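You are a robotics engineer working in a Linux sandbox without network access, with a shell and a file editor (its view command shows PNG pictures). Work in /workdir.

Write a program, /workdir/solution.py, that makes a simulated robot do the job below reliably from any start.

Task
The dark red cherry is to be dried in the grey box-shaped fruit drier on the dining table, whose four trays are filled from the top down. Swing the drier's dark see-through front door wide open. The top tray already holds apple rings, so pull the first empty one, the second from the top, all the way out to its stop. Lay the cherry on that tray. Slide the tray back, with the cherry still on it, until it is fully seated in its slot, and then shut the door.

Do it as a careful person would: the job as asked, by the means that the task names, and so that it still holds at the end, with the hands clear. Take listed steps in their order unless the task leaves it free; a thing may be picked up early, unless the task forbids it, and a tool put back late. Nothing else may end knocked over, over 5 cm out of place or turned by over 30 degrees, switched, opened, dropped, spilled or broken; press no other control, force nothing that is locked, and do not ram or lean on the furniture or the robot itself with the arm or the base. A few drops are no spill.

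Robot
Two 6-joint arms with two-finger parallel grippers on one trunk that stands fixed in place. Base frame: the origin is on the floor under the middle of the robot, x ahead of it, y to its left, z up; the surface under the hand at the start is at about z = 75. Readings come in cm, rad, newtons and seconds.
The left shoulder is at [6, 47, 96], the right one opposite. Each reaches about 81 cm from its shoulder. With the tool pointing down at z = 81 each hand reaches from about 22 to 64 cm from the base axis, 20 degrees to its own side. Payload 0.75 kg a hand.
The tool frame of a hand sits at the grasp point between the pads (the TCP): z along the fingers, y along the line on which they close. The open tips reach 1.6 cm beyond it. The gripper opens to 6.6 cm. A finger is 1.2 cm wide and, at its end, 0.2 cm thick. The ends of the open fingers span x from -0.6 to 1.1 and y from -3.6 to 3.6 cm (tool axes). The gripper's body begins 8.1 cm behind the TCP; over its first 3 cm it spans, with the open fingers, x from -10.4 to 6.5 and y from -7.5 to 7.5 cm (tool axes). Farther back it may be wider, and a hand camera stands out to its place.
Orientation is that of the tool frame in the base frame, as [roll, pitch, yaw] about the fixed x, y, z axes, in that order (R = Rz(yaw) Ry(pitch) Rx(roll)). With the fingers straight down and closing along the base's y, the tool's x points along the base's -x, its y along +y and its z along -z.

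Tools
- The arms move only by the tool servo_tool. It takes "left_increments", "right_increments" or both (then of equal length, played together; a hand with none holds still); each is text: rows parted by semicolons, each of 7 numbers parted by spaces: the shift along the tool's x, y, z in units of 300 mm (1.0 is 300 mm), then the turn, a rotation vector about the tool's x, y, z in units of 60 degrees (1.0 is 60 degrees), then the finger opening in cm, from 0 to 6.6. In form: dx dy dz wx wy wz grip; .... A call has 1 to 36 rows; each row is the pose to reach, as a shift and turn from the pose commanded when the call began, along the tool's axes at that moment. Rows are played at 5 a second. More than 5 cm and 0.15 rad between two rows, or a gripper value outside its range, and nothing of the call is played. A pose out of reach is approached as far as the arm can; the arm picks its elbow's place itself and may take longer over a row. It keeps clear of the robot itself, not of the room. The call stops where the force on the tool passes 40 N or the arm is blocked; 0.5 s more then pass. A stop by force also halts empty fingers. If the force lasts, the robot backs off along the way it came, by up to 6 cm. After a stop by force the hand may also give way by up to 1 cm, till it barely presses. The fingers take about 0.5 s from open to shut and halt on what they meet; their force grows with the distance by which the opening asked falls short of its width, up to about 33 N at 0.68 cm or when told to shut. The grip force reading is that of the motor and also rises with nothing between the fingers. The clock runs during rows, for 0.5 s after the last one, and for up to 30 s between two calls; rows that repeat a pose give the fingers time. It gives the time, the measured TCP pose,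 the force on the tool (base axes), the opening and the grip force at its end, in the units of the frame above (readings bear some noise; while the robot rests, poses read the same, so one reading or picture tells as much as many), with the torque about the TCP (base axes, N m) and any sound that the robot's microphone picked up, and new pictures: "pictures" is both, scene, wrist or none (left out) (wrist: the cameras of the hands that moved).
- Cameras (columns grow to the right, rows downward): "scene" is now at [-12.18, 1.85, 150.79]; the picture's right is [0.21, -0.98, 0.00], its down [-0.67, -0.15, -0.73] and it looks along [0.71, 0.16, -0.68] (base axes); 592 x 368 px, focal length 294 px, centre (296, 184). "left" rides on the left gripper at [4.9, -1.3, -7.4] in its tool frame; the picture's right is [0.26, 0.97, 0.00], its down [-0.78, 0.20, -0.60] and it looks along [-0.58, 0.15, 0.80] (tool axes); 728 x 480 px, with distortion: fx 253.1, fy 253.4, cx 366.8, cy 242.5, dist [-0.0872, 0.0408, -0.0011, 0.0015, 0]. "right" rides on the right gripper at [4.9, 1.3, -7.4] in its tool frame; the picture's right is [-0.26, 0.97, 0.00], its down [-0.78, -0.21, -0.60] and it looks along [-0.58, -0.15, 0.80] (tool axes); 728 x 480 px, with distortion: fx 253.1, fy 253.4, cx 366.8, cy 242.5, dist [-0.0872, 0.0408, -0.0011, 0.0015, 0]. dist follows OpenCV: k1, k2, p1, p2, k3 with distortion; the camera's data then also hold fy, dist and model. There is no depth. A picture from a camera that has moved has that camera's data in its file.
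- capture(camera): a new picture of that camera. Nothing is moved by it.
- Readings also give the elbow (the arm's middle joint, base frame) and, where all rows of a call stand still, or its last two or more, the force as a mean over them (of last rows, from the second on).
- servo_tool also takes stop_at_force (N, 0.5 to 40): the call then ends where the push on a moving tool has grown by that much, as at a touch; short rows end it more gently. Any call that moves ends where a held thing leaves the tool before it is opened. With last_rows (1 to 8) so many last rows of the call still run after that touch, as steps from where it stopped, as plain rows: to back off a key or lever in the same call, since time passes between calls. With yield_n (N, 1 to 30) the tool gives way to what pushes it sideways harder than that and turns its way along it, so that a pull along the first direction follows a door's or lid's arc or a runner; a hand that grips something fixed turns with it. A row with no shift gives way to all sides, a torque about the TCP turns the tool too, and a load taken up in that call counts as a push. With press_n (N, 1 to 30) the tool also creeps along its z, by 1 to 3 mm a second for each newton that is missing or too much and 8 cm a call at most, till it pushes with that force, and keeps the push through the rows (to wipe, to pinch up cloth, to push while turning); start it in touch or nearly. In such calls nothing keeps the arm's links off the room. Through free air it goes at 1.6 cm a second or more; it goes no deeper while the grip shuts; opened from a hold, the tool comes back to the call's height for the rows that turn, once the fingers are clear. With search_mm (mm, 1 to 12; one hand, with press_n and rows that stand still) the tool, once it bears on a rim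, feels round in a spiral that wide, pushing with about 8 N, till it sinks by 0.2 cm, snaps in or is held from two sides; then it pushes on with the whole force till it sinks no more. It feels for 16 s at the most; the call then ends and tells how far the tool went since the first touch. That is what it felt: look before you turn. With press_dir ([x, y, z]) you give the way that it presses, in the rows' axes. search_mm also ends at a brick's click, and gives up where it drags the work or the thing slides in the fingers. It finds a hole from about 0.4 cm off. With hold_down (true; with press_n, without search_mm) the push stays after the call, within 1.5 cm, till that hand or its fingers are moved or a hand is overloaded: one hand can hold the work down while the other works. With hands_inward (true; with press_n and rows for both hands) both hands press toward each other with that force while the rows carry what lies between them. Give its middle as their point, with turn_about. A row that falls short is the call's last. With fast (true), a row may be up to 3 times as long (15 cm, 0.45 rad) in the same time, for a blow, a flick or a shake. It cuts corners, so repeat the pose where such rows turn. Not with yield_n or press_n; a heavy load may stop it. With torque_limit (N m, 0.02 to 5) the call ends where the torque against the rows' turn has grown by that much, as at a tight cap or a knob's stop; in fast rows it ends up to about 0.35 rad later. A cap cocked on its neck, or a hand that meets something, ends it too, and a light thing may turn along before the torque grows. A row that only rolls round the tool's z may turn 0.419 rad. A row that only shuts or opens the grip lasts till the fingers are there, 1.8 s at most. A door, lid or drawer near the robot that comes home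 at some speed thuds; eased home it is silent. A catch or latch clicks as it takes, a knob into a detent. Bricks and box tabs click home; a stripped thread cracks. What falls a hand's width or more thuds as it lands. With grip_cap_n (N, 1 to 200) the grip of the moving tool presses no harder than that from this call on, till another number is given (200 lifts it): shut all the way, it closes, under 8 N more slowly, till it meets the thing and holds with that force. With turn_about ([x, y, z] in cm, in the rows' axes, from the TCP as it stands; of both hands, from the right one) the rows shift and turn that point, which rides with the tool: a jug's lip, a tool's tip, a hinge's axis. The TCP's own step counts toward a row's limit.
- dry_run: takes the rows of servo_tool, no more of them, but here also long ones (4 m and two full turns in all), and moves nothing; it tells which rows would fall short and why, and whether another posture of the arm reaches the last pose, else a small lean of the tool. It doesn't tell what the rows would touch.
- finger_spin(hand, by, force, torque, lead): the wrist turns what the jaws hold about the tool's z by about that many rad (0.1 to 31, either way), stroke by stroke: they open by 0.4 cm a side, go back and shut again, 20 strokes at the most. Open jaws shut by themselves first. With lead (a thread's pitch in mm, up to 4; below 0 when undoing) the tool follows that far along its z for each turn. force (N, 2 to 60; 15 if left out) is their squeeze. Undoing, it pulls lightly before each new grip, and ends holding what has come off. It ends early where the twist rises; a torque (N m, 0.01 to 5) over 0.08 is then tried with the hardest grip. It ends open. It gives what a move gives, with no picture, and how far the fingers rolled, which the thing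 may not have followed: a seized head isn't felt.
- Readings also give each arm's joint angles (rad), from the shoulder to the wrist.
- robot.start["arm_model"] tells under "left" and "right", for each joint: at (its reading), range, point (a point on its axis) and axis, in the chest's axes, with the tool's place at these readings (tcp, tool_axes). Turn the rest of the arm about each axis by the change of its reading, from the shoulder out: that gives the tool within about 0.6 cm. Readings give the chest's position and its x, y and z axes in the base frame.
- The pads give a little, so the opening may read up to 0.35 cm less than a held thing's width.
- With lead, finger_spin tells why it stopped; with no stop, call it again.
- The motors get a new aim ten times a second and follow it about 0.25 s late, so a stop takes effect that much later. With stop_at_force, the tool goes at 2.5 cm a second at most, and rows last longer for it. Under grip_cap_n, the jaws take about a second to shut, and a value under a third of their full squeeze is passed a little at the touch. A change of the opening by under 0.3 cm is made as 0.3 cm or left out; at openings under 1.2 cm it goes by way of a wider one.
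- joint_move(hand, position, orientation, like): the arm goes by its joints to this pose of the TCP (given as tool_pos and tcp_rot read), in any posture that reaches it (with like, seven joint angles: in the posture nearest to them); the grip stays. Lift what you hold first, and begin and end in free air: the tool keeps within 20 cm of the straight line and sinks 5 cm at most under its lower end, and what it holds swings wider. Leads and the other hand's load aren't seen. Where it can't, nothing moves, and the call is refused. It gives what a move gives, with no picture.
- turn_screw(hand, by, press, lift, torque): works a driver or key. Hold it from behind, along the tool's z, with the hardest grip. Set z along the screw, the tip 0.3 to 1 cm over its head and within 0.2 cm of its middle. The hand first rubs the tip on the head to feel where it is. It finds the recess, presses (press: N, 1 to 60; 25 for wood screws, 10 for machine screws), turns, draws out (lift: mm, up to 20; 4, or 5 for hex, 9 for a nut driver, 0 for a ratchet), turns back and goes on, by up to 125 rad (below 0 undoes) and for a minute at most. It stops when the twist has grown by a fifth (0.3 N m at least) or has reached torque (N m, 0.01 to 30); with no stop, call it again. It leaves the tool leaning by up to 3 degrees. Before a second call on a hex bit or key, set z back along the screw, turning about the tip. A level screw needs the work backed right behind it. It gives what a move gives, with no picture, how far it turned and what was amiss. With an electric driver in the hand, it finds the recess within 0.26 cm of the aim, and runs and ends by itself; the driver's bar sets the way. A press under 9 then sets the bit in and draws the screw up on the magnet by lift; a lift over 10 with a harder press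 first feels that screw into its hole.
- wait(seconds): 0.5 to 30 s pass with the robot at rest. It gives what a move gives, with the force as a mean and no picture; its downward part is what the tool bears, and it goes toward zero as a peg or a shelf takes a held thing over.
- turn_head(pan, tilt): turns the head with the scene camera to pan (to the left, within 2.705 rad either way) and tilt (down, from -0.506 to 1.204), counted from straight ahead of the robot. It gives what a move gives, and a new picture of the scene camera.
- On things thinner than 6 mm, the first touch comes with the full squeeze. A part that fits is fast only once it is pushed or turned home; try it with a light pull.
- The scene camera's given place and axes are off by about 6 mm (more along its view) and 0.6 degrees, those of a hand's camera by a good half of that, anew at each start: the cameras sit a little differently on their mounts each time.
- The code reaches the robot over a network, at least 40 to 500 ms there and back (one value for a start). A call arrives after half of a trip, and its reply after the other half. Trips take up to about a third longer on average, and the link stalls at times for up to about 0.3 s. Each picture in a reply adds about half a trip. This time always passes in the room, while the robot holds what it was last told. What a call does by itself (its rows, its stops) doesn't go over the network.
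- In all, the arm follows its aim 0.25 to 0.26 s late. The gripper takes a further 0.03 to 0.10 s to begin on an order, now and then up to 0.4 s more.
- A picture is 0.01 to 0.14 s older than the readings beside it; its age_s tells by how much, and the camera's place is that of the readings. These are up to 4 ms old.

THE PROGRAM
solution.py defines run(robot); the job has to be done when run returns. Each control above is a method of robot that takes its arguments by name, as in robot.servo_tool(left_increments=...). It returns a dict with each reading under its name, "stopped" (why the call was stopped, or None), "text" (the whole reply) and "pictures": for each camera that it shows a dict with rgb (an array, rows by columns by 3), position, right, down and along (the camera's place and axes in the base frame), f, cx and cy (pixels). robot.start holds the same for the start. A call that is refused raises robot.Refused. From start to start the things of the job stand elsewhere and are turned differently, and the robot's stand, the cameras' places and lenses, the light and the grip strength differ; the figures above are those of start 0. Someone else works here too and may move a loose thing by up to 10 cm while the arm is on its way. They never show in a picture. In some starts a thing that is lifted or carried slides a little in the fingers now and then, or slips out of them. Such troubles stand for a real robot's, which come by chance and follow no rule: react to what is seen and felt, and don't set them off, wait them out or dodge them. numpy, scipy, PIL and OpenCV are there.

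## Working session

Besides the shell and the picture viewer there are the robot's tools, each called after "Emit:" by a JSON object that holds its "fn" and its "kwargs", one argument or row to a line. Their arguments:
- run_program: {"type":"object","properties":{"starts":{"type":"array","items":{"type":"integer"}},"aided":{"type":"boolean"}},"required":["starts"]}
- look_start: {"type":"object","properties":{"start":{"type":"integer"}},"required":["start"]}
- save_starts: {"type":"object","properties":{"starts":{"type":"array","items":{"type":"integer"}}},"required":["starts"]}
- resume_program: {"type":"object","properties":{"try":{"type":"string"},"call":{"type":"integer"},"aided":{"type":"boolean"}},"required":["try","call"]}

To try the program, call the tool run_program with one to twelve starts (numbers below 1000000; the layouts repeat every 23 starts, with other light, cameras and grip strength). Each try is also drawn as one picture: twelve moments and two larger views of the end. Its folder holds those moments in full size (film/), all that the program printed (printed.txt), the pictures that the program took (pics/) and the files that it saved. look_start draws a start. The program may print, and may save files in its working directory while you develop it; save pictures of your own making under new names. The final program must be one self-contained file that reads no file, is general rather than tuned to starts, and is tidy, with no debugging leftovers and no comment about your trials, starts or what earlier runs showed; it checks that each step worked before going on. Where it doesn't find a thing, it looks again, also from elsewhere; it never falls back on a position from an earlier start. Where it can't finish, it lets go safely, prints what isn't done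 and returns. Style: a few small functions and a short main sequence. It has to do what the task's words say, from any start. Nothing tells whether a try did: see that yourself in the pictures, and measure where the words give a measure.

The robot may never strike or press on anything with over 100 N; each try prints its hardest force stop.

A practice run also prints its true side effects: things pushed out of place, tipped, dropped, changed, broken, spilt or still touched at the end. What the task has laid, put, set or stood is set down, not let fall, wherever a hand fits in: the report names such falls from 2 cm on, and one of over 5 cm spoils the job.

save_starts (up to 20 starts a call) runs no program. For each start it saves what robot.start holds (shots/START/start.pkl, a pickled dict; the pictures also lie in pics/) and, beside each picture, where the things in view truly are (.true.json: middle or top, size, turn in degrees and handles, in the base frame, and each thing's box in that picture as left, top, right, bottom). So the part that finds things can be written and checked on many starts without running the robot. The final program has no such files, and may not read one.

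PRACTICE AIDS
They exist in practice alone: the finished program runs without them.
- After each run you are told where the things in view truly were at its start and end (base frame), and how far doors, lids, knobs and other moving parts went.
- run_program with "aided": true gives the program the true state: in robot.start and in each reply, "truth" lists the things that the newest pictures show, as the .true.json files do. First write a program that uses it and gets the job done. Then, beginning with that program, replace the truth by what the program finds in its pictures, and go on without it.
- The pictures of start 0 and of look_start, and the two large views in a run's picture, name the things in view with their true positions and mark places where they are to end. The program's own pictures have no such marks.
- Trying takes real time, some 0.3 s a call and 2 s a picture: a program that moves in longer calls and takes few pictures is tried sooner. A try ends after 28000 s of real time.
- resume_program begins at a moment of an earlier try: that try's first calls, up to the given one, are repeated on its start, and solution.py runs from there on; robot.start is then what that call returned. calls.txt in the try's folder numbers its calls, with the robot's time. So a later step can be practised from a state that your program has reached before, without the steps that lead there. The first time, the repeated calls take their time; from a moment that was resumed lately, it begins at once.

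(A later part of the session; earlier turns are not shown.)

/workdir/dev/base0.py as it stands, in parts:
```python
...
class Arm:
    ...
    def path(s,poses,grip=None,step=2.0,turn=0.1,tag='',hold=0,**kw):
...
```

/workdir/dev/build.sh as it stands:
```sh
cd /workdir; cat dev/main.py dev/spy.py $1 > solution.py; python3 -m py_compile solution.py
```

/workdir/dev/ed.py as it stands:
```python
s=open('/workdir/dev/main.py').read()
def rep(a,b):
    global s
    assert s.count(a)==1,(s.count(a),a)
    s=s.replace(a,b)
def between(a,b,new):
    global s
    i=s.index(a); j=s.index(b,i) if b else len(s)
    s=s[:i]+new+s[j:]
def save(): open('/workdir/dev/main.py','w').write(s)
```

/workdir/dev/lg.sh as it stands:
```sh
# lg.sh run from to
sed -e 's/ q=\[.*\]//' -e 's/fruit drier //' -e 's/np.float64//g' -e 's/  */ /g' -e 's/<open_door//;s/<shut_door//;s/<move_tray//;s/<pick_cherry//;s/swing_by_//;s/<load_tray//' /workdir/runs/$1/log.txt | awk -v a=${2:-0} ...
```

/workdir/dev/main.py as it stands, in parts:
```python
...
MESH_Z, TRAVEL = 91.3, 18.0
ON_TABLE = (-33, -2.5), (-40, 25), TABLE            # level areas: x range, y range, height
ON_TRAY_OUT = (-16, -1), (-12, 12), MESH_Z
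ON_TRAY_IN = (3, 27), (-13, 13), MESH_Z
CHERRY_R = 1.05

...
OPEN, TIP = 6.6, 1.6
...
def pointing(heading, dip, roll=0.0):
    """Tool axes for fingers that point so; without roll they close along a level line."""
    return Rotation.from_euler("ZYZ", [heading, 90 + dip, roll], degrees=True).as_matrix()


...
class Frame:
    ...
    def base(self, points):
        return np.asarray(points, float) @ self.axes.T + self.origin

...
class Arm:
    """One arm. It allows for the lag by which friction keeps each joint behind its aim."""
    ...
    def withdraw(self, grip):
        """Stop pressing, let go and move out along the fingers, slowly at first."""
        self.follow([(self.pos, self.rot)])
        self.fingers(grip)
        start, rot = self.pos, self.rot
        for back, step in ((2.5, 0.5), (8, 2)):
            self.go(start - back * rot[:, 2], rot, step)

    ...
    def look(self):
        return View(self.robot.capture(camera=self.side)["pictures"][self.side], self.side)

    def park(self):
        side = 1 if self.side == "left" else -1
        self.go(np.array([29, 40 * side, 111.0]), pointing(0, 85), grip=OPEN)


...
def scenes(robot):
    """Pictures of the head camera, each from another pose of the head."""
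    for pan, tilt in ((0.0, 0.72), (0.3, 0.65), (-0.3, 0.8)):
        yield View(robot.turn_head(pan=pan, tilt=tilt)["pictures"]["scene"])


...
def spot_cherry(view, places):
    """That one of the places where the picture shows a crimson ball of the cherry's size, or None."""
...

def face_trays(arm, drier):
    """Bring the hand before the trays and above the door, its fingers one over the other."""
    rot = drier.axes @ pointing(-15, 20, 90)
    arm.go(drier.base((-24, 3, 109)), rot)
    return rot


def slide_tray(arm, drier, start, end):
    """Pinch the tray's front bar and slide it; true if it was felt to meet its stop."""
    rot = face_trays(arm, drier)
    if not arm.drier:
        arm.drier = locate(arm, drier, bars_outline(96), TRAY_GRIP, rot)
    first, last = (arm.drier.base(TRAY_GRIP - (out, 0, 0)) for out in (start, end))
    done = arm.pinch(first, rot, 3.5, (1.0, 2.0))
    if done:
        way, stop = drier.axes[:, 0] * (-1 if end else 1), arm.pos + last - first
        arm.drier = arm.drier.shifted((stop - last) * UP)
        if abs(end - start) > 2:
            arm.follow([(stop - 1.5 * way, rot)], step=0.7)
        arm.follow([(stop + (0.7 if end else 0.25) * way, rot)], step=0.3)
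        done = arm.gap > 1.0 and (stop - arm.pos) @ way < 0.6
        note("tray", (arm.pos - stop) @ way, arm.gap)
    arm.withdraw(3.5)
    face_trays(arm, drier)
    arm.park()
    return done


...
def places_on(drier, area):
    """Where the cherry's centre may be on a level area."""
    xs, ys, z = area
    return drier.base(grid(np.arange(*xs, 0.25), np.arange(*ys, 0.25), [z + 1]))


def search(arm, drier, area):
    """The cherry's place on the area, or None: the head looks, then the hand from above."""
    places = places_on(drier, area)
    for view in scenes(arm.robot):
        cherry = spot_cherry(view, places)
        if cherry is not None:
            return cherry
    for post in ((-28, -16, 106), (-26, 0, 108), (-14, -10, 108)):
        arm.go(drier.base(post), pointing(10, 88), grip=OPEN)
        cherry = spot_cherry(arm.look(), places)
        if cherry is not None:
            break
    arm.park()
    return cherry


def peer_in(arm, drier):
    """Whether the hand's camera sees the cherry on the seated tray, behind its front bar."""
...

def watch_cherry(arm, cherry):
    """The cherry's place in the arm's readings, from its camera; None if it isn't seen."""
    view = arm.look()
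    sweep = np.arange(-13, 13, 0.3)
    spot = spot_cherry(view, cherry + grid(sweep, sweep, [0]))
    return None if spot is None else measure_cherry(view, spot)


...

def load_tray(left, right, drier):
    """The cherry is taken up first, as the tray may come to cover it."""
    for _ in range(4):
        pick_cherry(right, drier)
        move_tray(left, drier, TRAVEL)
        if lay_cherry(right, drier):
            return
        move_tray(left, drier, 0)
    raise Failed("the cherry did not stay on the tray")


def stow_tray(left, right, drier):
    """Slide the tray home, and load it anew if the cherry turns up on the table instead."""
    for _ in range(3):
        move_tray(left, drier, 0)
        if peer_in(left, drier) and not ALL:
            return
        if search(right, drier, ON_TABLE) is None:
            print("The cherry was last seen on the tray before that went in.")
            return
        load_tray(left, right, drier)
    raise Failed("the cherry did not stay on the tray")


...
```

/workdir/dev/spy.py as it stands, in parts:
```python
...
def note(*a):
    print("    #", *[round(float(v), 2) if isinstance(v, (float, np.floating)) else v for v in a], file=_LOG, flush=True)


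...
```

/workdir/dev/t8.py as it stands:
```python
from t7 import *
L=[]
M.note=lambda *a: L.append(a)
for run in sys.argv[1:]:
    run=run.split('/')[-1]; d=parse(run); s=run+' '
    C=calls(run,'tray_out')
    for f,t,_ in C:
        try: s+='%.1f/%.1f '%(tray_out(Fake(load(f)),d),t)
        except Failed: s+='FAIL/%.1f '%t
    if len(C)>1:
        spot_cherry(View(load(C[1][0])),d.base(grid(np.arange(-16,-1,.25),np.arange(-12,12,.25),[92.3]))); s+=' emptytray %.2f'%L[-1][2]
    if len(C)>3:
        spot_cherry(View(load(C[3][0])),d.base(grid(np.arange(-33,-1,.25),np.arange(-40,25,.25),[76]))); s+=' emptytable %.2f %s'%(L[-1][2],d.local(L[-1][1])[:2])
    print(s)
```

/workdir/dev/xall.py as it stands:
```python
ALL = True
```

View /workdir/dev/m0.png

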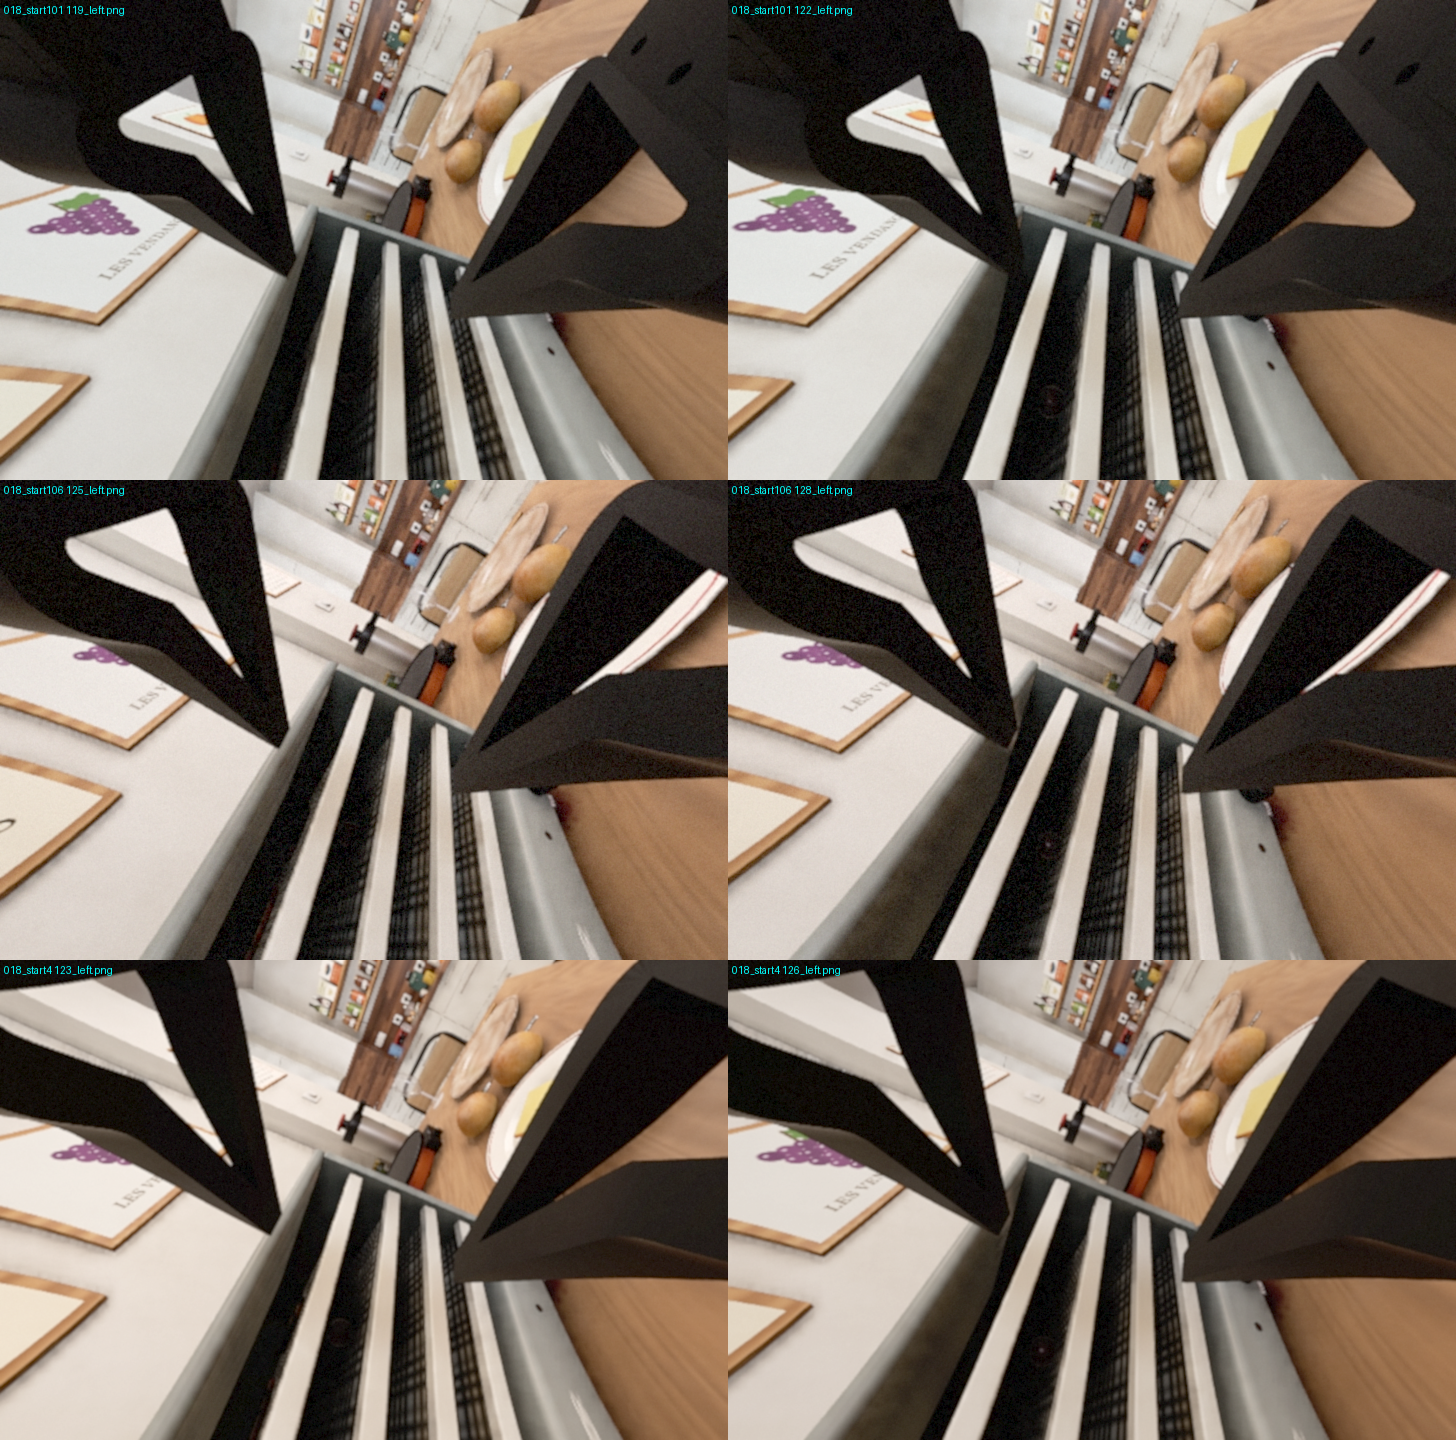

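View /workdir/dev/m1.png

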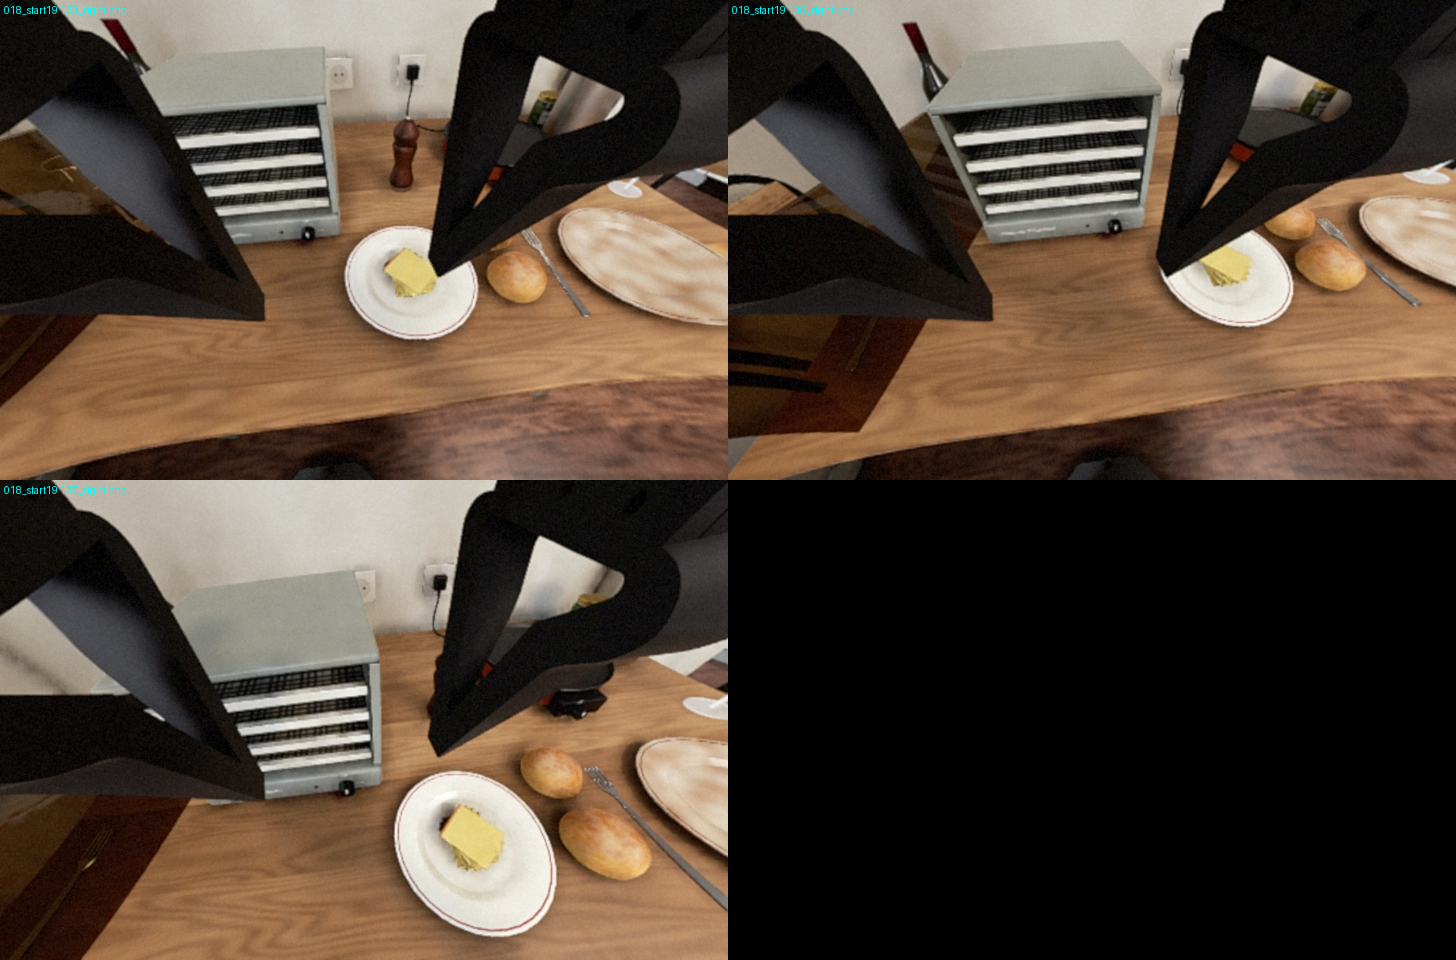

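```bash
cd /workdir/dev; cat > /tmp/e.py <<'E'
import sys; sys.path.insert(0,'/workdir/dev')
from ed import *
between('def face_trays(','def slide_tray(','')
rep('''    rot = face_trays(arm, drier)
    if not arm.drier:''','''    above, rot = drier.base((-24, 3, 109)), drier.axes @ pointing(-15, 20, 90)
    arm.go(above, rot)
    if not arm.drier:''')
rep('''    arm.withdraw(3.5)
    face_trays(arm, drier)
''','''    arm.withdraw(3.5)
    arm.go(above, rot)
''')
rep('''ON_TRAY_OUT = (-16, -1), (-12, 12), MESH_Z
ON_TRAY_IN = (3, 27), (-13, 13), MESH_Z
''','''ON_TRAY = (-16, -1), (-12, 12), MESH_Z
''')
rep('ON_TRAY_OUT','ON_TRAY')
between('def search(','def watch_cherry(','''def glance(robot, drier, area):
    """The cherry's place on the area as the head sees it, or None."""
    spots = (spot_cherry(view, places_on(drier, area)) for view in scenes(robot))
    return next((spot for spot in spots if spot is not None), None)


def search(arm, drier, area):
    """The cherry's place on the area, or None: the head looks, then the hand from above."""
    cherry = glance(arm.robot, drier, area)
    if cherry is None:
        for post in ((-28, -16, 106), (-26, 0, 108), (-14, -10, 108)):
            arm.go(drier.base(post), pointing(10, 88), grip=OPEN)
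            cherry = spot_cherry(arm.look(), places_on(drier, area))
            if cherry is not None:
                break
        arm.park()
    return cherry


''')
between('''        if peer_in(left''','''        load_tray(left, right, drier)
    raise''','''        if glance(left.robot, drier, ON_TABLE) is None:
            return
''')
save()
E
python3 /tmp/e.py; rm xall.py
cat > xdrop.py <<'E'


# forced drop, for trying the recovery only
_WHEN = "@WHEN@"
_state = {"n": 0, "done": False}
_go = Arm.go


def _drop(robot):
    _state["done"] = True
    note("FORCED DROP")
    robot.servo_tool(right_increments="0 0 0 0 0 0 3.2; 0 0 0 0 0 0 3.2")
    robot.servo_tool(right_increments="0 0 0 0 0 0 0; 0 0 0 0 0 0 0", grip_cap_n=4)
    robot.wait(seconds=1.5)


def go(arm, *a, **k):
    _go(arm, *a, **k)
    name = _sys._getframe(1).f_code.co_name
    if not _state["done"] and name == _WHEN.split(":")[0]:
        _state["n"] += 1
        if _state["n"] == int(_WHEN.split(":")[1]):
            _drop(arm.robot)


Arm.go = go
E
sed 's/@WHEN@/slide_tray:1/' xdrop.py > /tmp/x.py; sh build.sh /tmp/x.py; python3 t8.py ../runs/015* ../runs/016* ../runs/017* 2>&1 | sed 's/.*emptytray/emptytray/' | sort -k4 -r | head -4
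```

```text
Traceback (most recent call last):
FileNotFoundError: [Errno 2] No such file or directory: 'runs/015_start1/log.txt'
  File "/workdir/dev/t8.py", line 5, in <module>
  File "/workdir/dev/t5.py", line 4, in parse
```

Emit:
{"fn": "run_program", "kwargs": {
  "starts": [111,112,113],
  "aided": true
}}

```text
start 111: the program ran to its end; ended at 451 s after 181 calls; force stops 0; side effects: none; picture: runs/019_start111/film.png
truly, at the start (base frame, cm): fruit drier door middle [58.3, 2.8, 91.2], turned to 0.2 degrees (shut 0.0, open 110.0); cherry middle [37.8, -2.8, 76.0], turned 168.0 degrees; raclette cheese slice middle [47.0, -23.0, 77.7], turned -48.0 degrees; raclette cheese slice middle [47.0, -23.0, 77.1], turned -62.0 degrees; raclette cheese slice middle [47.0, -23.0, 76.5], turned -76.0 degrees; raclette cheese slice middle [47.0, -23.0, 75.9], turned -90.0 degrees; cheese plate middle [47.0, -23.0, 75.9], turned -90.0 degrees; fruit drier heat dial middle [57.0, -6.0, 78.2], turned to 0.0 degrees (shut 0.0, open 200.0); bread roll middle [44.0, -40.5, 77.3]
truly, at the end (base frame, cm): fruit drier door middle [58.2, 3.0, 91.2], turned to 0.0 degrees (shut 0.0, open 110.0); fruit drier upper tray middle [71.0, 3.1, 91.2], slid to 0.0 (shut 0.0, open 18.0); cherry middle [68.3, 1.0, 92.3], turned -23.0 degrees; fruit drier upper tray top [72.8, 3.0, 91.3], turned 89.0 degrees; bread roll middle [44.0, -40.5, 77.3]; fork middle [47.0, 35.5, 75.1], turned -90.0 degrees; fork middle [46.0, -49.5, 75.1], turned -90.0 degrees; raclette cheese slice middle [47.0, -23.0, 77.7], turned -48.0 degrees; raclette cheese slice middle [47.0, -23.0, 77.1], turned -62.0 degrees; bread roll middle [55.0, -40.5, 77.3]; raclette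 cheese slice middle [47.0, -23.0, 76.5], turned -76.0 degrees; raclette cheese slice middle [47.0, -23.0, 75.9], turned -90.0 degrees; cheese plate middle [47.0, -23.0, 75.9], turned -90.0 degrees
truly, parts that move: fruit drier door turns from 0 (shut) to 110 (open) degrees: 0.2 at the start, -0 to 105.6 on the way, 0 at the end; fruit drier heat dial turns from 0 (shut) to 200 (open) degrees: 0 at the start, 0 to 0 on the way, 0 at the end; pepper mill head turns from 0 (shut) to 360 (open) degrees: -0 at the start, -0 to -0 on the way, -0 at the end; fruit drier upper tray slides from 0 (shut) to 180 (open) mm: 0.4 at the start, -0 to 180 on the way, 0 at the end; fruit drier top tray slides from 0 (shut) to 180 (open) mm: 0.5 at the start, -0 to 0.5 on the way, 0 at the end; fruit drier lower tray slides from 0 (shut) to 180 (open) mm: 0.2 at the start, 0.2 to 0.2 on the way, 0.2 at the end; fruit drier bottom tray slides from 0 (shut) to 180 (open) mm: 0 at the start, 0 to 0 on the way, 0 at the end
Done: the cherry is on the second tray, and tray and door are shut.

start 112: the program ran to its end; ended at 714 s after 272 calls; force stops 5, the hardest at 50 N; side effects: none; picture: runs/019_start112/film.png
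truly, at the start (base frame, cm): fruit drier door middle [53.3, 7.8, 91.2], turned to 0.2 degrees (shut 0.0, open 110.0); cherry middle [24.0, 0.0, 76.0], turned -111.0 degrees; raclette cheese slice middle [42.0, -18.0, 77.7], turned -48.0 degrees; raclette cheese slice middle [42.0, -18.0, 77.1], turned -62.0 degrees; raclette cheese slice middle [42.0, -18.0, 76.5], turned -76.0 degrees; raclette cheese slice middle [42.0, -18.0, 75.9], turned -90.0 degrees; cheese plate middle [42.0, -18.0, 75.9], turned -90.0 degrees; fruit drier heat dial middle [52.0, -1.0, 78.2], turned to 0.0 degrees (shut 0.0, open 200.0); bread roll middle [39.0, -35.5, 77.3]
truly, at the end (base frame, cm): fruit drier door middle [52.9, 8.4, 91.2], turned to 0.0 degrees (shut 0.0, open 110.0); fruit drier upper tray middle [65.8, 8.2, 91.2], slid to 0.0 (shut 0.0, open 18.0); fruit drier upper tray top [67.6, 8.2, 91.3], turned 88.0 degrees; bread roll middle [39.0, -35.5, 77.3]; fork middle [42.0, 40.5, 75.1], turned -90.0 degrees; fork middle [41.0, -44.5, 75.1], turned -90.0 degrees; bread roll middle [50.0, -35.5, 77.3]; raclette cheese slice middle [41.4, -18.1, 77.7], turned -52.0 degrees; wine glass middle [61.0, 37.0, 83.2], turned -90.0 degrees; raclette cheese slice middle [41.5, -18.1, 77.1], turned -66.0 degrees; dinner plate middle [41.0, -60.0, 75.9], turned -90.0 degrees; raclette cheese slice middle [41.5, -18.2, 76.5], turned -80.0 degrees; raclette cheese slice middle [41.6, -18.2, 75.9], turned -94.0 degrees; cheese plate middle [41.7, -18.3, 75.9], turned -94.0 degrees
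truly, parts that move: fruit drier door turns from 0 (shut) to 110 (open) degrees: 0.2 at the start, 0 to 107.5 on the way, 0 at the end; fruit drier heat dial turns from 0 (shut) to 200 (open) degrees: 0 at the start, 0 to 0 on the way, 0 at the end; pepper mill head turns from 0 (shut) to 360 (open) degrees: -0 at the start, -0 to -0 on the way, -0 at the end; fruit drier upper tray slides from 0 (shut) to 180 (open) mm: 0.4 at the start, -0 to 180 on the way, 0 at the end; fruit drier top tray slides from 0 (shut) to 180 (open) mm: 0.5 at the start, -0 to 0.5 on the way, 0 at the end; fruit drier lower tray slides from 0 (shut) to 180 (open) mm: 0.2 at the start, 0.2 to 0.2 on the way, 0.2 at the end; fruit drier bottom tray slides from 0 (shut) to 180 (open) mm: 0 at the start, 0 to 0 on the way, 0 at the end
Done: the cherry is on the second tray, and tray and door are shut.

start 113: the program ran to its end; ended at 464 s after 184 calls; force stops 0; side effects: none; picture: runs/019_start113/film.png
truly, at the start (base frame, cm): fruit drier door middle [53.3, -2.2, 91.2], turned to 0.2 degrees (shut 0.0, open 110.0); cherry middle [40.0, -7.2, 76.0], turned -147.0 degrees; raclette cheese slice middle [42.0, -28.0, 77.7], turned -48.0 degrees; raclette cheese slice middle [42.0, -28.0, 77.1], turned -62.0 degrees; raclette cheese slice middle [42.0, -28.0, 76.5], turned -76.0 degrees; raclette cheese slice middle [42.0, -28.0, 75.9], turned -90.0 degrees; cheese plate middle [42.0, -28.0, 75.9], turned -90.0 degrees; fruit drier heat dial middle [51.9, -11.0, 78.2], turned to 0.0 degrees (shut 0.0, open 200.0); bread roll middle [39.0, -45.5, 77.3]; fork middle [42.0, 30.5, 75.1], turned -90.0 degrees
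truly, at the end (base frame, cm): fruit drier door middle [53.2, -2.0, 91.2], turned to 0.0 degrees (shut 0.0, open 110.0); fruit drier upper tray middle [66.0, -1.9, 91.2], slid to 0.0 (shut 0.0, open 18.0); fruit drier upper tray top [67.8, -1.9, 91.3], turned 89.0 degrees; bread roll middle [39.0, -45.5, 77.3]; raclette cheese slice middle [41.6, -28.5, 77.7], turned -55.0 degrees; raclette cheese slice middle [41.6, -28.5, 77.1], turned -68.0 degrees; raclette cheese slice middle [41.6, -28.5, 76.5], turned -82.0 degrees; raclette cheese slice middle [41.7, -28.6, 75.9], turned -96.0 degrees; cheese plate middle [41.7, -28.6, 75.9], turned -96.0 degrees; fork middle [42.0, 30.5, 75.1], turned -90.0 degrees; bread roll middle [50.0, -45.5, 77.3]; fork middle [41.0, -54.5, 75.1], turned -90.0 degrees; wine glass middle [61.0, 27.0, 83.2], turned -90.0 degrees
truly, parts that move: fruit drier door turns from 0 (shut) to 110 (open) degrees: 0.2 at the start, -0 to 105.6 on the way, 0 at the end; fruit drier heat dial turns from 0 (shut) to 200 (open) degrees: 0 at the start, 0 to 0 on the way, 0 at the end; pepper mill head turns from 0 (shut) to 360 (open) degrees: -0 at the start, -0 to -0 on the way, -0 at the end; fruit drier upper tray slides from 0 (shut) to 180 (open) mm: 0.4 at the start, -0 to 180 on the way, 0 at the end; fruit drier top tray slides from 0 (shut) to 180 (open) mm: 0.5 at the start, -0 to 0.5 on the way, 0 at the end; fruit drier lower tray slides from 0 (shut) to 180 (open) mm: 0.2 at the start, 0.2 to 0.2 on the way, 0.2 at the end; fruit drier bottom tray slides from 0 (shut) to 180 (open) mm: 0 at the start, 0 to 0 on the way, 0 at the end; intercom call button slides from 0 (shut) to 2 (open) mm: -0 at the start, -0 to -0 on the way, -0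 at the end
Done: the cherry is on the second tray, and tray and door are shut.
```

```bash
cd /workdir; grep -n "FORCED" -A4 runs/019_start11[23]/log.txt | cut -c1-150 | grep -v err; sh dev/lg.sh 019_start112 108 215 | grep -v "^$" | cut -c1-215
```

```text
runs/019_start112/log.txt:105:    # FORCED DROP
runs/019_start112/log.txt-106-[45] _drop<slide_tray<move_tray<load_tray t=121.6 R n=2 p=[29.17 -9.88 79.9 ] F=[ 3.9  6.6 -5.7] gap=3.23 gf=0.0 q=[ 1.1
runs/019_start112/log.txt-108-[46] _drop<slide_tray<move_tray<load_tray t=124.7 R n=2 p=[29.32 -9.84 80.  ] F=[ 4.7  8.9 -4.7] gap=0.0 gf=15.9 q=[ 1.1
runs/019_start112/log.txt-109-[47] _drop<slide_tray<move_tray<load_tray t=127.0
--
runs/019_start113/log.txt:121:    # FORCED DROP
runs/019_start113/log.txt-122-[51] _drop<slide_tray<move_tray<load_tray t=122.8 R n=2 p=[ 29.86 -20.7   79.96] F=[ 5.4  3.4 -5.6] gap=3.15 gf=0.1 q=[ 
runs/019_start113/log.txt-124-[52] _drop<slide_tray<move_tray<load_tray t=125.5 R n=2 p=[ 29.84 -20.59  80.  ] F=[ 5.9  3.6 -4.2] gap=0.0 gf=26.1 q=[ 
runs/019_start113/log.txt-125-[53] _drop<slide_tray<move_tray<load_tray t=127.7
[108] close_in t=285.1 R n=6 p=[34.48 -4.17 76.83] F=[-15.7 -23.1 16.7] gap=5.65 gf=1.5 | # err [-0.02 0.02 0.66]
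[109] look<watch_cherry<close_in t=None | # spot [34.23 -4.12 75.26] 0.55 | # measure [34.31 -4.33 75.35] [0.74 0.85 2.85] | # cherry 2 0.09 [ 0.14 -0.03 0.55]
[110] close_in t=287.2 R n=3 p=[34.45 -4.2 76.82] F=[-0.3 -1.5 1.1] gap=5.59 gf=0.4 STOP stopped in row 3 (right hand): the force on the tool passed its limit at 40 N (the readings are from after the stop); the comm
[111] close_in t=288.6 R n=3 p=[34.44 -4.17 76.82] F=[ -9.4 -11.8 18.1] gap=5.65 gf=1.2 | # err [-0.04 0.03 0.56]
[112] look<watch_cherry<close_in t=None | # spot [34.21 -4.13 75.35] 0.54 | # measure [34.25 -4.32 75.36] [0.51 0.74 2.13] | # cherry 2 0.05 [ 0.14 -0.02 0.53]
[113] close_in t=290.5 R n=3 p=[34.44 -4.16 76.81] F=[-7.1 -6.6 29.6] gap=5.69 gf=2.0 | # err [0.01 0.04 0.53]
[114] look<watch_cherry<close_in t=None | # spot [34.15 -4.12 75.36] 0.56 | # measure [34.28 -4.27 75.34] [0.74 0.77 2.34] | # cherry 2 0.06 [ 0.1 -0. 0.55]
[115] close_in t=292.4 R n=3 p=[34.44 -4.19 76.84] F=[-4.7 -6.8 1. ] gap=5.61 gf=0.2 STOP stopped in row 3 (right hand): the force on the tool passed its limit at 40 N (the readings are from after the stop); the com
[116] close_in t=293.9 R n=3 p=[34.48 -4.02 76.81] F=[-10. -15.6 15.8] gap=5.64 gf=1.5 | # err [0.03 0.13 0.56]
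[117] look<watch_cherry<close_in t=None | # spot [34.18 -4.07 75.34] 0.53 | # measure [34.29 -4.31 75.34] [0.69 0.81 2.43] | # cherry 2 0.03 [ 0.23 -0.12 0.52]
[118] close_in t=295.6 R n=2 p=[34.49 -4.01 76.8 ] F=[-4.5 -5.5 25.1] gap=5.65 gf=1.9 | # err [0.03 0.17 0.55]
[119] look<watch_cherry<close_in t=None | # spot [34.19 -4.11 75.34] 0.55 | # measure [34.31 -4.27 75.32] [0.69 0.79 2.28] | # cherry 2 0.05 [ 0.21 -0.11 0.53]
[120] close_in t=297.5 R n=3 p=[34.5 -4.03 76.81] F=[-0.5 1. 2. ] gap=5.59 gf=0.2 STOP stopped in row 3 (right hand): the force on the tool passed its limit at 40 N (the readings are from after the stop); the comman
[121] close_in t=298.9 R n=3 p=[34.5 -4.02 76.81] F=[-6. -4.7 18.6] gap=5.64 gf=1.1 | # err [0.02 0.12 0.58]
[122] look<watch_cherry<close_in t=None | # spot [34.21 -4.07 75.32] 0.54 | # measure [34.32 -4.28 75.31] [0.67 0.92 2.52] | # cherry 2 0.02 [ 0.21 -0.11 0.55]
[123] close_in t=300.9 R n=3 p=[34.5 -4.01 76.8 ] F=[-15.7 -19.5 25.7] gap=5.64 gf=1.1 | # err [0. 0.14 0.57]
[124] look<watch_cherry<close_in t=None | # spot [34.22 -4.08 75.31] 0.56 | # measure [34.26 -4.29 75.4 ] [0.71 0.9 1.98] | # cherry 2 0.11 [ 0.25 -0.08 0.44]
[125] fingers t=302.4 R n=2 p=[34.96 -4.55 76.81] F=[-3. -2.5 -0.4] gap=4.63 gf=0.0 STOP stopped in row 1 (right hand): the force on the tool passed its limit at 50 N (the readings are from after the stop); the comm
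[126] fingers t=303.9 R n=2 p=[35.01 -4.66 76.81] F=[-6.5 -8.6 0.3] gap=3.03 gf=0.1 | T cherry [34.0, -6.6, 76.0]
[127] fingers t=306.7 R n=2 p=[35.04 -4.72 76.77] F=[-4.9 -7.2 0.7] gap=0.0 gf=2.6 | T cherry [33.5, -6.7, 76.0]
[128] pick_cherry t=308.9 R n=7 p=[35.01 -4.91 79.38] F=[-0.1 -1.1 -8.9] gap=0.0 gf=2.7 | # err [-0.03 -0.19 -0.39]
[129] pick_cherry t=311.8 R n=10 p=[29.11 -9.88 79.97] F=[ 6.7 13. -8.6] gap=0.0 gf=2.7 | # err [ 0.11 -0.14 0.03]
[130] pick_cherry t=314.6 R n=10 p=[ 23.41 -14.41 93.04] F=[ 6. 13. -4.5] gap=6.58 gf=0.1 | # err [-0.15 -0.16 -0.16]
[131] park t=319.4 R n=20 p=[ 29.12 -39.78 111.26] F=[ -9.4 -1.3 -10.6] gap=6.58 gf=0.0 | # err [0.12 0.22 0.26]
[132] glance<search t=320.7 | # spot [33.11 -7.08 76. ] 0.22
[133] pick_cherry t=326.0 R n=21 p=[29.94 -9.65 97.47] F=[ -4.8 -10.8 -0.7] gap=6.58 gf=0.0 | # err [ 0.46 0.06 -0.05]
[134] close_in t=330.2 R n=17 p=[31.61 -8.32 85.47] F=[-0.1 2.4 6.5] gap=6.58 gf=0.0 | # err [-0.24 -0.32 -0.25]
[135] look<watch_cherry<close_in t=None | # spot [33.99 -6.24 76. ] 0.48 | # measure [34.34 -6.03 75.27] [0.33 0.42 0.47] | # cherry 0 1.69 [-1.88 0.29 9.85]
[136] close_in t=333.8 R n=11 p=[34.1 -5.95 79.25] F=[-6. -7.5 4.1] gap=5.59 gf=0.2 | # err [0.1 0.32 0.13]
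[137] look<watch_cherry<close_in t=None | # spot [34.24 -5.83 75.27] 0.49 | # measure [34.17 -6.03 75.32] [0.32 0.61 1.07] | # cherry 1 0.17 [ 0.45 -0.11 2.99]
[138] close_in t=336.4 R n=6 p=[34.17 -5.4 76.9 ] F=[-9.5 -6.9 11.7] gap=5.5 gf=0.0 | # err [-0.18 0.5 0.67]
[139] look<watch_cherry<close_in t=None | # spot [34.07 -5.83 75.32] 0.53 | # measure [34.06 -6.04 75.45] [0.84 1.08 1.42] | # cherry 2 0.18 [ 0.37 -0.47 0.46]
[140] fingers t=338.3 R n=2 p=[34.77 -6.18 76.77] F=[ -9.9 -16.4 14.6] gap=3.1 gf=2.1 | T cherry [33.5, -6.8, 76.0]
[141] fingers t=344.3 R n=2 p=[34.88 -6.29 76.74] F=[ -6.8 -14.4 17.1] gap=2.75 gf=2.8 | T cherry [33.6, -7.0, 76.0]
[142] fingers t=345.6 R n=2 p=[34.88 -6.29 76.74] F=[ -6.6 -14. 17.8] gap=2.75 gf=3.0
[143] pick_cherry t=347.8 R n=7 p=[34.68 -6.94 78.78] F=[-0.7 0.5 -9.9] gap=1.57 gf=6.3 | T cherry [33.6, -8.0, 77.8] | # err [-0.2 -0.65 -0.96]
[144] pick_cherry t=350.4 R n=9 p=[29.18 -9.74 79.88] F=[ 7.4 11.6 -8.2] gap=1.57 gf=5.7 | T cherry [28.7, -11.0, 78.4] | # err [ 0.18 0. -0.06]
[145] tray_out t=351.7 | T cherry [28.7, -11.0, 78.5] | # tray_out [(1.500000000000004), (1.0500000000000038)] 149.3 201.65
[146] slide_tray t=359.5 L n=34 p=[ 28.61 11.33 108.87] F=[-0.8 -0.3 5.1] gap=6.6 gf=0.1 | T cherry [28.6, -11.0, 78.5] | # err [-0. 0.03 -0.13]
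[147] pinch<slide_tray t=363.3 L n=15 p=[46.57 10.17 94.37] F=[-9.7 11.1 3.3] gap=3.49 gf=0.1 | T cherry [28.6, -11.0, 78.6] | # err [ 0.09 -0.16 0.02]
[148] pinch<slide_tray t=365.2 L n=5 p=[49.56 9.37 93.06] F=[-9.9 11.6 4.3] gap=3.49 gf=0.0 | # err [-0.07 -0.03 -0.09]
[149] pinch<slide_tray t=367.0 L n=5 p=[51.83 8.88 92.28] F=[-11.7 10.6 3.4] gap=3.49 gf=0.1 | T cherry [28.5, -11.0, 78.6] | # err [-0.05 0.15 -0.01]
[150] pinch<slide_tray t=368.8 L n=5 p=[53.81 8.22 91.42] F=[-13.3 13.4 3.4] gap=3.49 gf=0.3 | T cherry [28.6, -11.0, 78.7] | # err [ 0.13 0.03 -0.19]
[151] fingers<pinch<slide_tray t=370.2 L n=2 p=[53.93 8.17 91.61] F=[-10.5 5.2 6.3] gap=1.54 gf=33.0 | T cherry [28.6, -10.9, 78.7]
[152] fingers<pinch<slide_tray t=371.5 L n=2 p=[53.94 8.17 91.6 ] F=[-10.7 7.3 6.4] gap=1.54 gf=33.0 | T cherry [28.6, -11.0, 78.7]
[153] slide_tray t=377.9 L n=28 p=[37.2 8.46 91.58] F=[ 8.4 -17.4 -11.6] gap=1.53 gf=32.8 | T upper tray (16.7, [[38.1, 8.4, 92.0]]) | T cherry [28.6, -11.0, 78.8] | # err [-0.25 -0.16 -0.02]
[154] slide_tray t=380.3 L n=8 p=[35.73 8.98 91.59] F=[ 21. -22.6 -14.8] gap=1.54 gf=32.8 | T door (107.4, [53.1, 23.4, 85.0]) | T upper tray (18.0, [[36.6, 8.9, 92.0]]) | # err [ 0.48 0.3 -0.01] | # tray 0.23 1.54
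[155] withdraw<slide_tray t=381.5 L n=2 p=[35.74 9.03 91.59] F=[ 8.9 -17.2 -11.5] gap=1.51 gf=32.6 | # err [0.01 0.05 0. ]
[156] fingers<withdraw<slide_tray t=382.9 L n=2 p=[35.73 9.04 91.76] F=[ 5.2 -12.6 -9. ] gap=3.51 gf=0.1 | T cherry [28.5, -11.0, 78.8]
[157] withdraw<slide_tray t=385.1 L n=7 p=[33.48 9.77 92.72] F=[ 5.6 -12.9 -7.8] gap=3.51 gf=0.1 | # err [0. 0.05 0.12]
[158] withdraw<slide_tray t=386.8 L n=4 p=[28.46 11.37 94.42] F=[ 5. -13.2 -7.6] gap=3.51 gf=0.0 | T cherry [28.5, -10.9, 78.9] | # err [-0.06 0.15 -0.02]
[159] slide_tray t=389.8 L n=11 p=[ 28.64 11.28 109.09] F=[ 0.5 0.7 -9.6] gap=3.51 gf=0.1 | # err [ 0.03 -0.02 0.09]
[160] park<slide_tray t=397.4 L n=34 p=[ 28.85 39.87 111.16] F=[ -8.8 2.5 -11.4] gap=6.6 gf=0.1 | # err [-0.15 -0.13 0.16]
[161] tray_out t=398.7 | T cherry [28.5, -10.9, 79.0] | # tray_out [(1.600000000000004), (18.700000000000017)] 156.24 216.66
[162] lay_cherry t=403.1 R n=15 p=[29.31 -9.62 95.25] F=[-0.3 -0.8 -0.5] gap=0.0 gf=20.1 STOP stopped in row 13 (right hand): the held thing left the tool; the commanded pose is now the measured one heard: thud | T 
[163] lay_cherry t=404.7 R n=4 p=[29.22 -9.87 96.63] F=[ 1.6 2.3 -9. ] gap=0.0 gf=18.9 | # err [ 0.04 -0.13 -0.28]
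[164] lay_cherry t=409.1 R n=18 p=[44.18 5.67 96.78] F=[-13.1 -20.7 -4.1] gap=0.0 gf=18.9 | # err [-0.13 0.08 -0.13]
[165] fingers<lay_cherry t=410.5 R n=2 p=[44.2 5.67 96.78] F=[ -8.1 -12. -0.4] gap=3.49 gf=0.1
[166] withdraw<lay_cherry t=411.7 R n=2 p=[44.22 5.67 96.77] F=[ -7.6 -11.3 0.6] gap=3.49 gf=0.0 | # err [ 0.02 0. -0.01]
[167] fingers<withdraw<lay_cherry t=413.4 R n=2 p=[44.32 5.77 96.82] F=[0.4 1.1 4.3] gap=4.5 gf=0.1
[168] withdraw<lay_cherry t=416.4 R n=11 p=[43.1 4.74 98.6 ] F=[13.2 23. -0.5] gap=4.5 gf=0.1 | # err [ 0.12 -0.13 -0.13]
[169] withdraw<lay_cherry t=418.0 R n=4 p=[ 39.83 2.8 103.08] F=[ 8. 11.5 -0.9] gap=4.5 gf=0.0 | # err [-0.21 -0.1 0.14]
[170] park<lay_cherry t=424.0 R n=26 p=[ 29.25 -39.92 110.53] F=[9.1 4.6 3.6] gap=6.6 gf=0.1 | # err [ 0.25 0.08 -0.47]
[171] glance<search<lay_cherry t=425.3 | # spot [38.43 13.79 92.3 ] 0.01
[172] glance<search<lay_cherry t=427.0 | # spot [42.99 15.91 92.3 ] 0.01
[173] glance<search<lay_cherry t=428.9 | # spot [51.11 1.93 92.3 ] 0.01
[174] search<lay_cherry t=434.0 R n=21 p=[ 24.22 -7.49 106.31] F=[ -6.5 -16.1 -8.5] gap=6.6 gf=0.0 | # err [0.13 0.09 0.31]
[175] look<search<lay_cherry t=None | # spot [48.81 9.25 92.3 ] 0.02
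[176] search<lay_cherry t=437.6 R n=11 p=[ 25.07 3.98 105.36] F=[1.9 2.3 5.1] gap=6.6 gf=0.1 | # err [-1.46 -4.38 -2.64]
[177] look<search<lay_cherry t=None | # spot [38.49 6.78 92.3 ] -0.01
[178] search<lay_cherry t=441.5 R n=13 p=[ 36.71 -4.39 108.64] F=[-5. -6.4 -2.5] gap=6.6 gf=0.1 | # err [-1.54 -2.42 0.64]
[179] look<search<lay_cherry t=None | # spot [48.05 8.77 92.3 ] 0.01
[180] park<search<lay_cherry t=447.4 R n=23 p=[ 29.18 -39.51 110.08] F=[11.5 6.1 5.5] gap=6.6 gf=0.0 | # err [ 0.18 0.49 -0.92]
[181] tray_out t=448.9 | # tray_out [(1.600000000000004), (18.700000000000017)] 158.43 213.94
[182] slide_tray t=456.8 L n=34 p=[ 28.64 11.39 108.79] F=[-0.4 -0.2 6.2] gap=6.6 gf=0.1 | # err [ 0.03 0.09 -0.21]
[183] pinch<slide_tray t=459.8 L n=11 p=[28.53 10.73 94.37] F=[ 2.1 -2.3 5.7] gap=3.49 gf=0.0 | # err [ 0.04 -0.1 0.03]
[184] pinch<slide_tray t=461.8 L n=6 p=[31.65 9.83 93.06] F=[-4.4 11.9 3.4] gap=3.49 gf=0.1 | # err [ 0.01 -0.06 -0.08]
[185] pinch<slide_tray t=463.4 L n=4 p=[33.88 9.17 92.41] F=[-5.9 8.8 4.1] gap=3.49 gf=0.1 | # err [-0.01 -0.05 0.13]
[186] pinch<slide_tray t=465.1 L n=4 p=[35.57 8.82 91.49] F=[-6.5 11.9 4.9] gap=3.49 gf=0.1 | # err [-0.12 0.14 -0.11]
[187] fingers<pinch<slide_tray t=466.5 L n=2 p=[35.66 8.74 91.62] F=[-6.5 10.6 3.2] gap=1.57 gf=32.9 | T upper tray (17.96, [[36.7, 8.9, 92.0]])
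[188] fingers<pinch<slide_tray t=467.7 L n=2 p=[35.68 8.74 91.62] F=[-4.2 10.4 2.5] gap=1.57 gf=33.0 | T upper tray (17.94, [[36.7, 8.9, 92.0]])
[189] slide_tray t=473.5 L n=25 p=[52.41 8.29 91.65] F=[-11.3 11.6 2.7] gap=1.54 gf=33.0 | T upper tray (1.21, [[53.4, 8.5, 92.0]]) | # err [0.24 0. 0.03]
[190] slide_tray t=476.0 L n=8 p=[53.72 8.2 91.63] F=[-4.9 4.1 1.1] gap=1.51 gf=33.2 STOP stopped in row 8 (left hand): the force on the tool passed its limit at 40 N (the readings are from after the stop); the comm
[191] withdraw<slide_tray t=477.2 L n=2 p=[53.71 8.2 91.64] F=[-4.2 4. 1.1] gap=1.51 gf=33.3 | # err [-0.01 0. 0.01]
[192] fingers<withdraw<slide_tray t=478.8 L n=2 p=[53.6 8.2 91.5] F=[-3.9 2.9 -0.2] gap=3.46 gf=0.1
[193] withdraw<slide_tray t=481.2 L n=8 p=[51.35 8.87 92.07] F=[ 11.8 -11.8 -6.9] gap=3.51 gf=0.0 | # err [-0.01 0.01 -0.32]
[194] withdraw<slide_tray t=483.0 L n=5 p=[46.37 10.55 94.34] F=[ 11. -11.5 -6.2] gap=3.51 gf=0.1 | # err [-0.05 0.25 0. ]
[195] slide_tray t=486.8 L n=15 p=[ 28.62 11.17 108.87] F=[ 2.7 -0.7 -9.3] gap=3.51 gf=0.0 | # err [ 0.01 -0.13 -0.13]
[196] park<slide_tray t=494.7 L n=35 p=[ 29. 40.08 111.21] F=[ -9.2 1.5 -11. ] gap=6.6 gf=0.1 | # err [0. 0.08 0.21]
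[197] tray_out t=495.9 | # tray_out [(1.600000000000004), (1.5500000000000038)] 154.19 204.93
[198] glance<search t=497.4 | # spot [39.41 3.75 76. ] 0.24
[199] pick_cherry t=503.7 R n=26 p=[33.9 -0.75 96.38] F=[ -8. -16.6 -2.8] gap=6.6 gf=0.0 | # err [ 0.48 -0.11 -0.29]
[200] close_in t=507.6 R n=15 p=[37. 2.13 85.35] F=[-10.9 -16.3 2.5] gap=6.6 gf=0.1 | # err [-0.06 0.06 -0.04]
[201] look<watch_cherry<close_in t=None | # spot [40.26 4.95 76. ] 0.52 | # measure [40.48 4.98 75.87] [0.38 0.61 0.76] | # cherry 0 1.53 [-1.4 0.23 9.6 ]
[202] close_in t=510.9 R n=10 p=[39.65 4.41 79.52] F=[-11.8 -18.6 3.5] gap=5.59 gf=0.0 | # err [-0.08 -0.01 -0.1 ]
[203] look<watch_cherry<close_in t=None | # spot [40.38 5.18 75.87] 0.54 | # measure [40.34 5.02 75.83] [0.48 0.74 1.8 ] | # cherry 1 0.15 [-0.01 0.07 2.93]
[204] close_in t=513.3 R n=5 p=[40.4 5.06 76.98] F=[-14.3 -21.6 7.6] gap=5.59 gf=0.1 | # err [-0.01 -0.01 0.22]
[205] look<watch_cherry<close_in t=None | # spot [40.24 5.22 75.83] 0.52 | # measure [40.29 5.07 75.79] [0.42 0.86 2. ] | # cherry 2 0.08 [0.09 0.08 0.24]
[206] fingers t=515.3 R n=2 p=[40.7 4.95 76.91] F=[-13.5 -22.3 6. ] gap=3.01 gf=0.6
[207] fingers t=517.7 R n=2 p=[40.75 5.01 76.92] F=[-12.5 -20.8 4.4] gap=1.84 gf=4.3 | T cherry [40.1, 4.0, 76.0]
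[208] fingers t=518.9 R n=2 p=[40.75 5.02 76.92] F=[-12.2 -20.2 4.1] gap=1.83 gf=4.2
[209] pick_cherry t=521.3 R n=8 p=[40.75 5.01 79.74] F=[ 0.4 0.2 -8.9] gap=1.83 gf=4.5 | T cherry [40.1, 4.0, 78.9] | # err [ 0. -0.01 -0.18]
[210] pick_cherry t=526.4 R n=21 p=[29.03 -9.69 79.85] F=[ 6.8 12.5 -8.6] gap=1.83 gf=4.1 | T cherry [28.7, -10.9, 78.8] | # err [ 0.03 0.05 -0.09]
[211] tray_out t=527.7 | # tray_out [(1.600000000000004), (1.5500000000000038)] 154.67 206.29
[212] slide_tray t=535.5 L n=34 p=[ 28.59 11.24 108.73] F=[-0.7 -1.5 5.7] gap=6.6 gf=0.0 | T cherry [28.6, -10.9, 78.9] | # err [-0.02 -0.06 -0.27]
[213] pinch<slide_tray t=539.3 L n=15 p=[46.46 10.32 94.31] F=[-10. 10.2 3. ] gap=3.49 gf=0.0 | T cherry [28.6, -10.9, 79.0] | # err [-0.02 -0.01 -0.05]
[214] pinch<slide_tray t=541.1 L n=5 p=[49.65 9.4 92.97] F=[-11.1 10.3 3.8] gap=3.49 gf=0.0 | # err [ 0.02 0. -0.19]
[215] pinch<slide_tray t=542.9 L n=5 p=[51.92 8.74 92.38] F=[-11.2 11.9 3.8] gap=3.49 gf=0.0 | # err [0.04 0.01 0.08]
```

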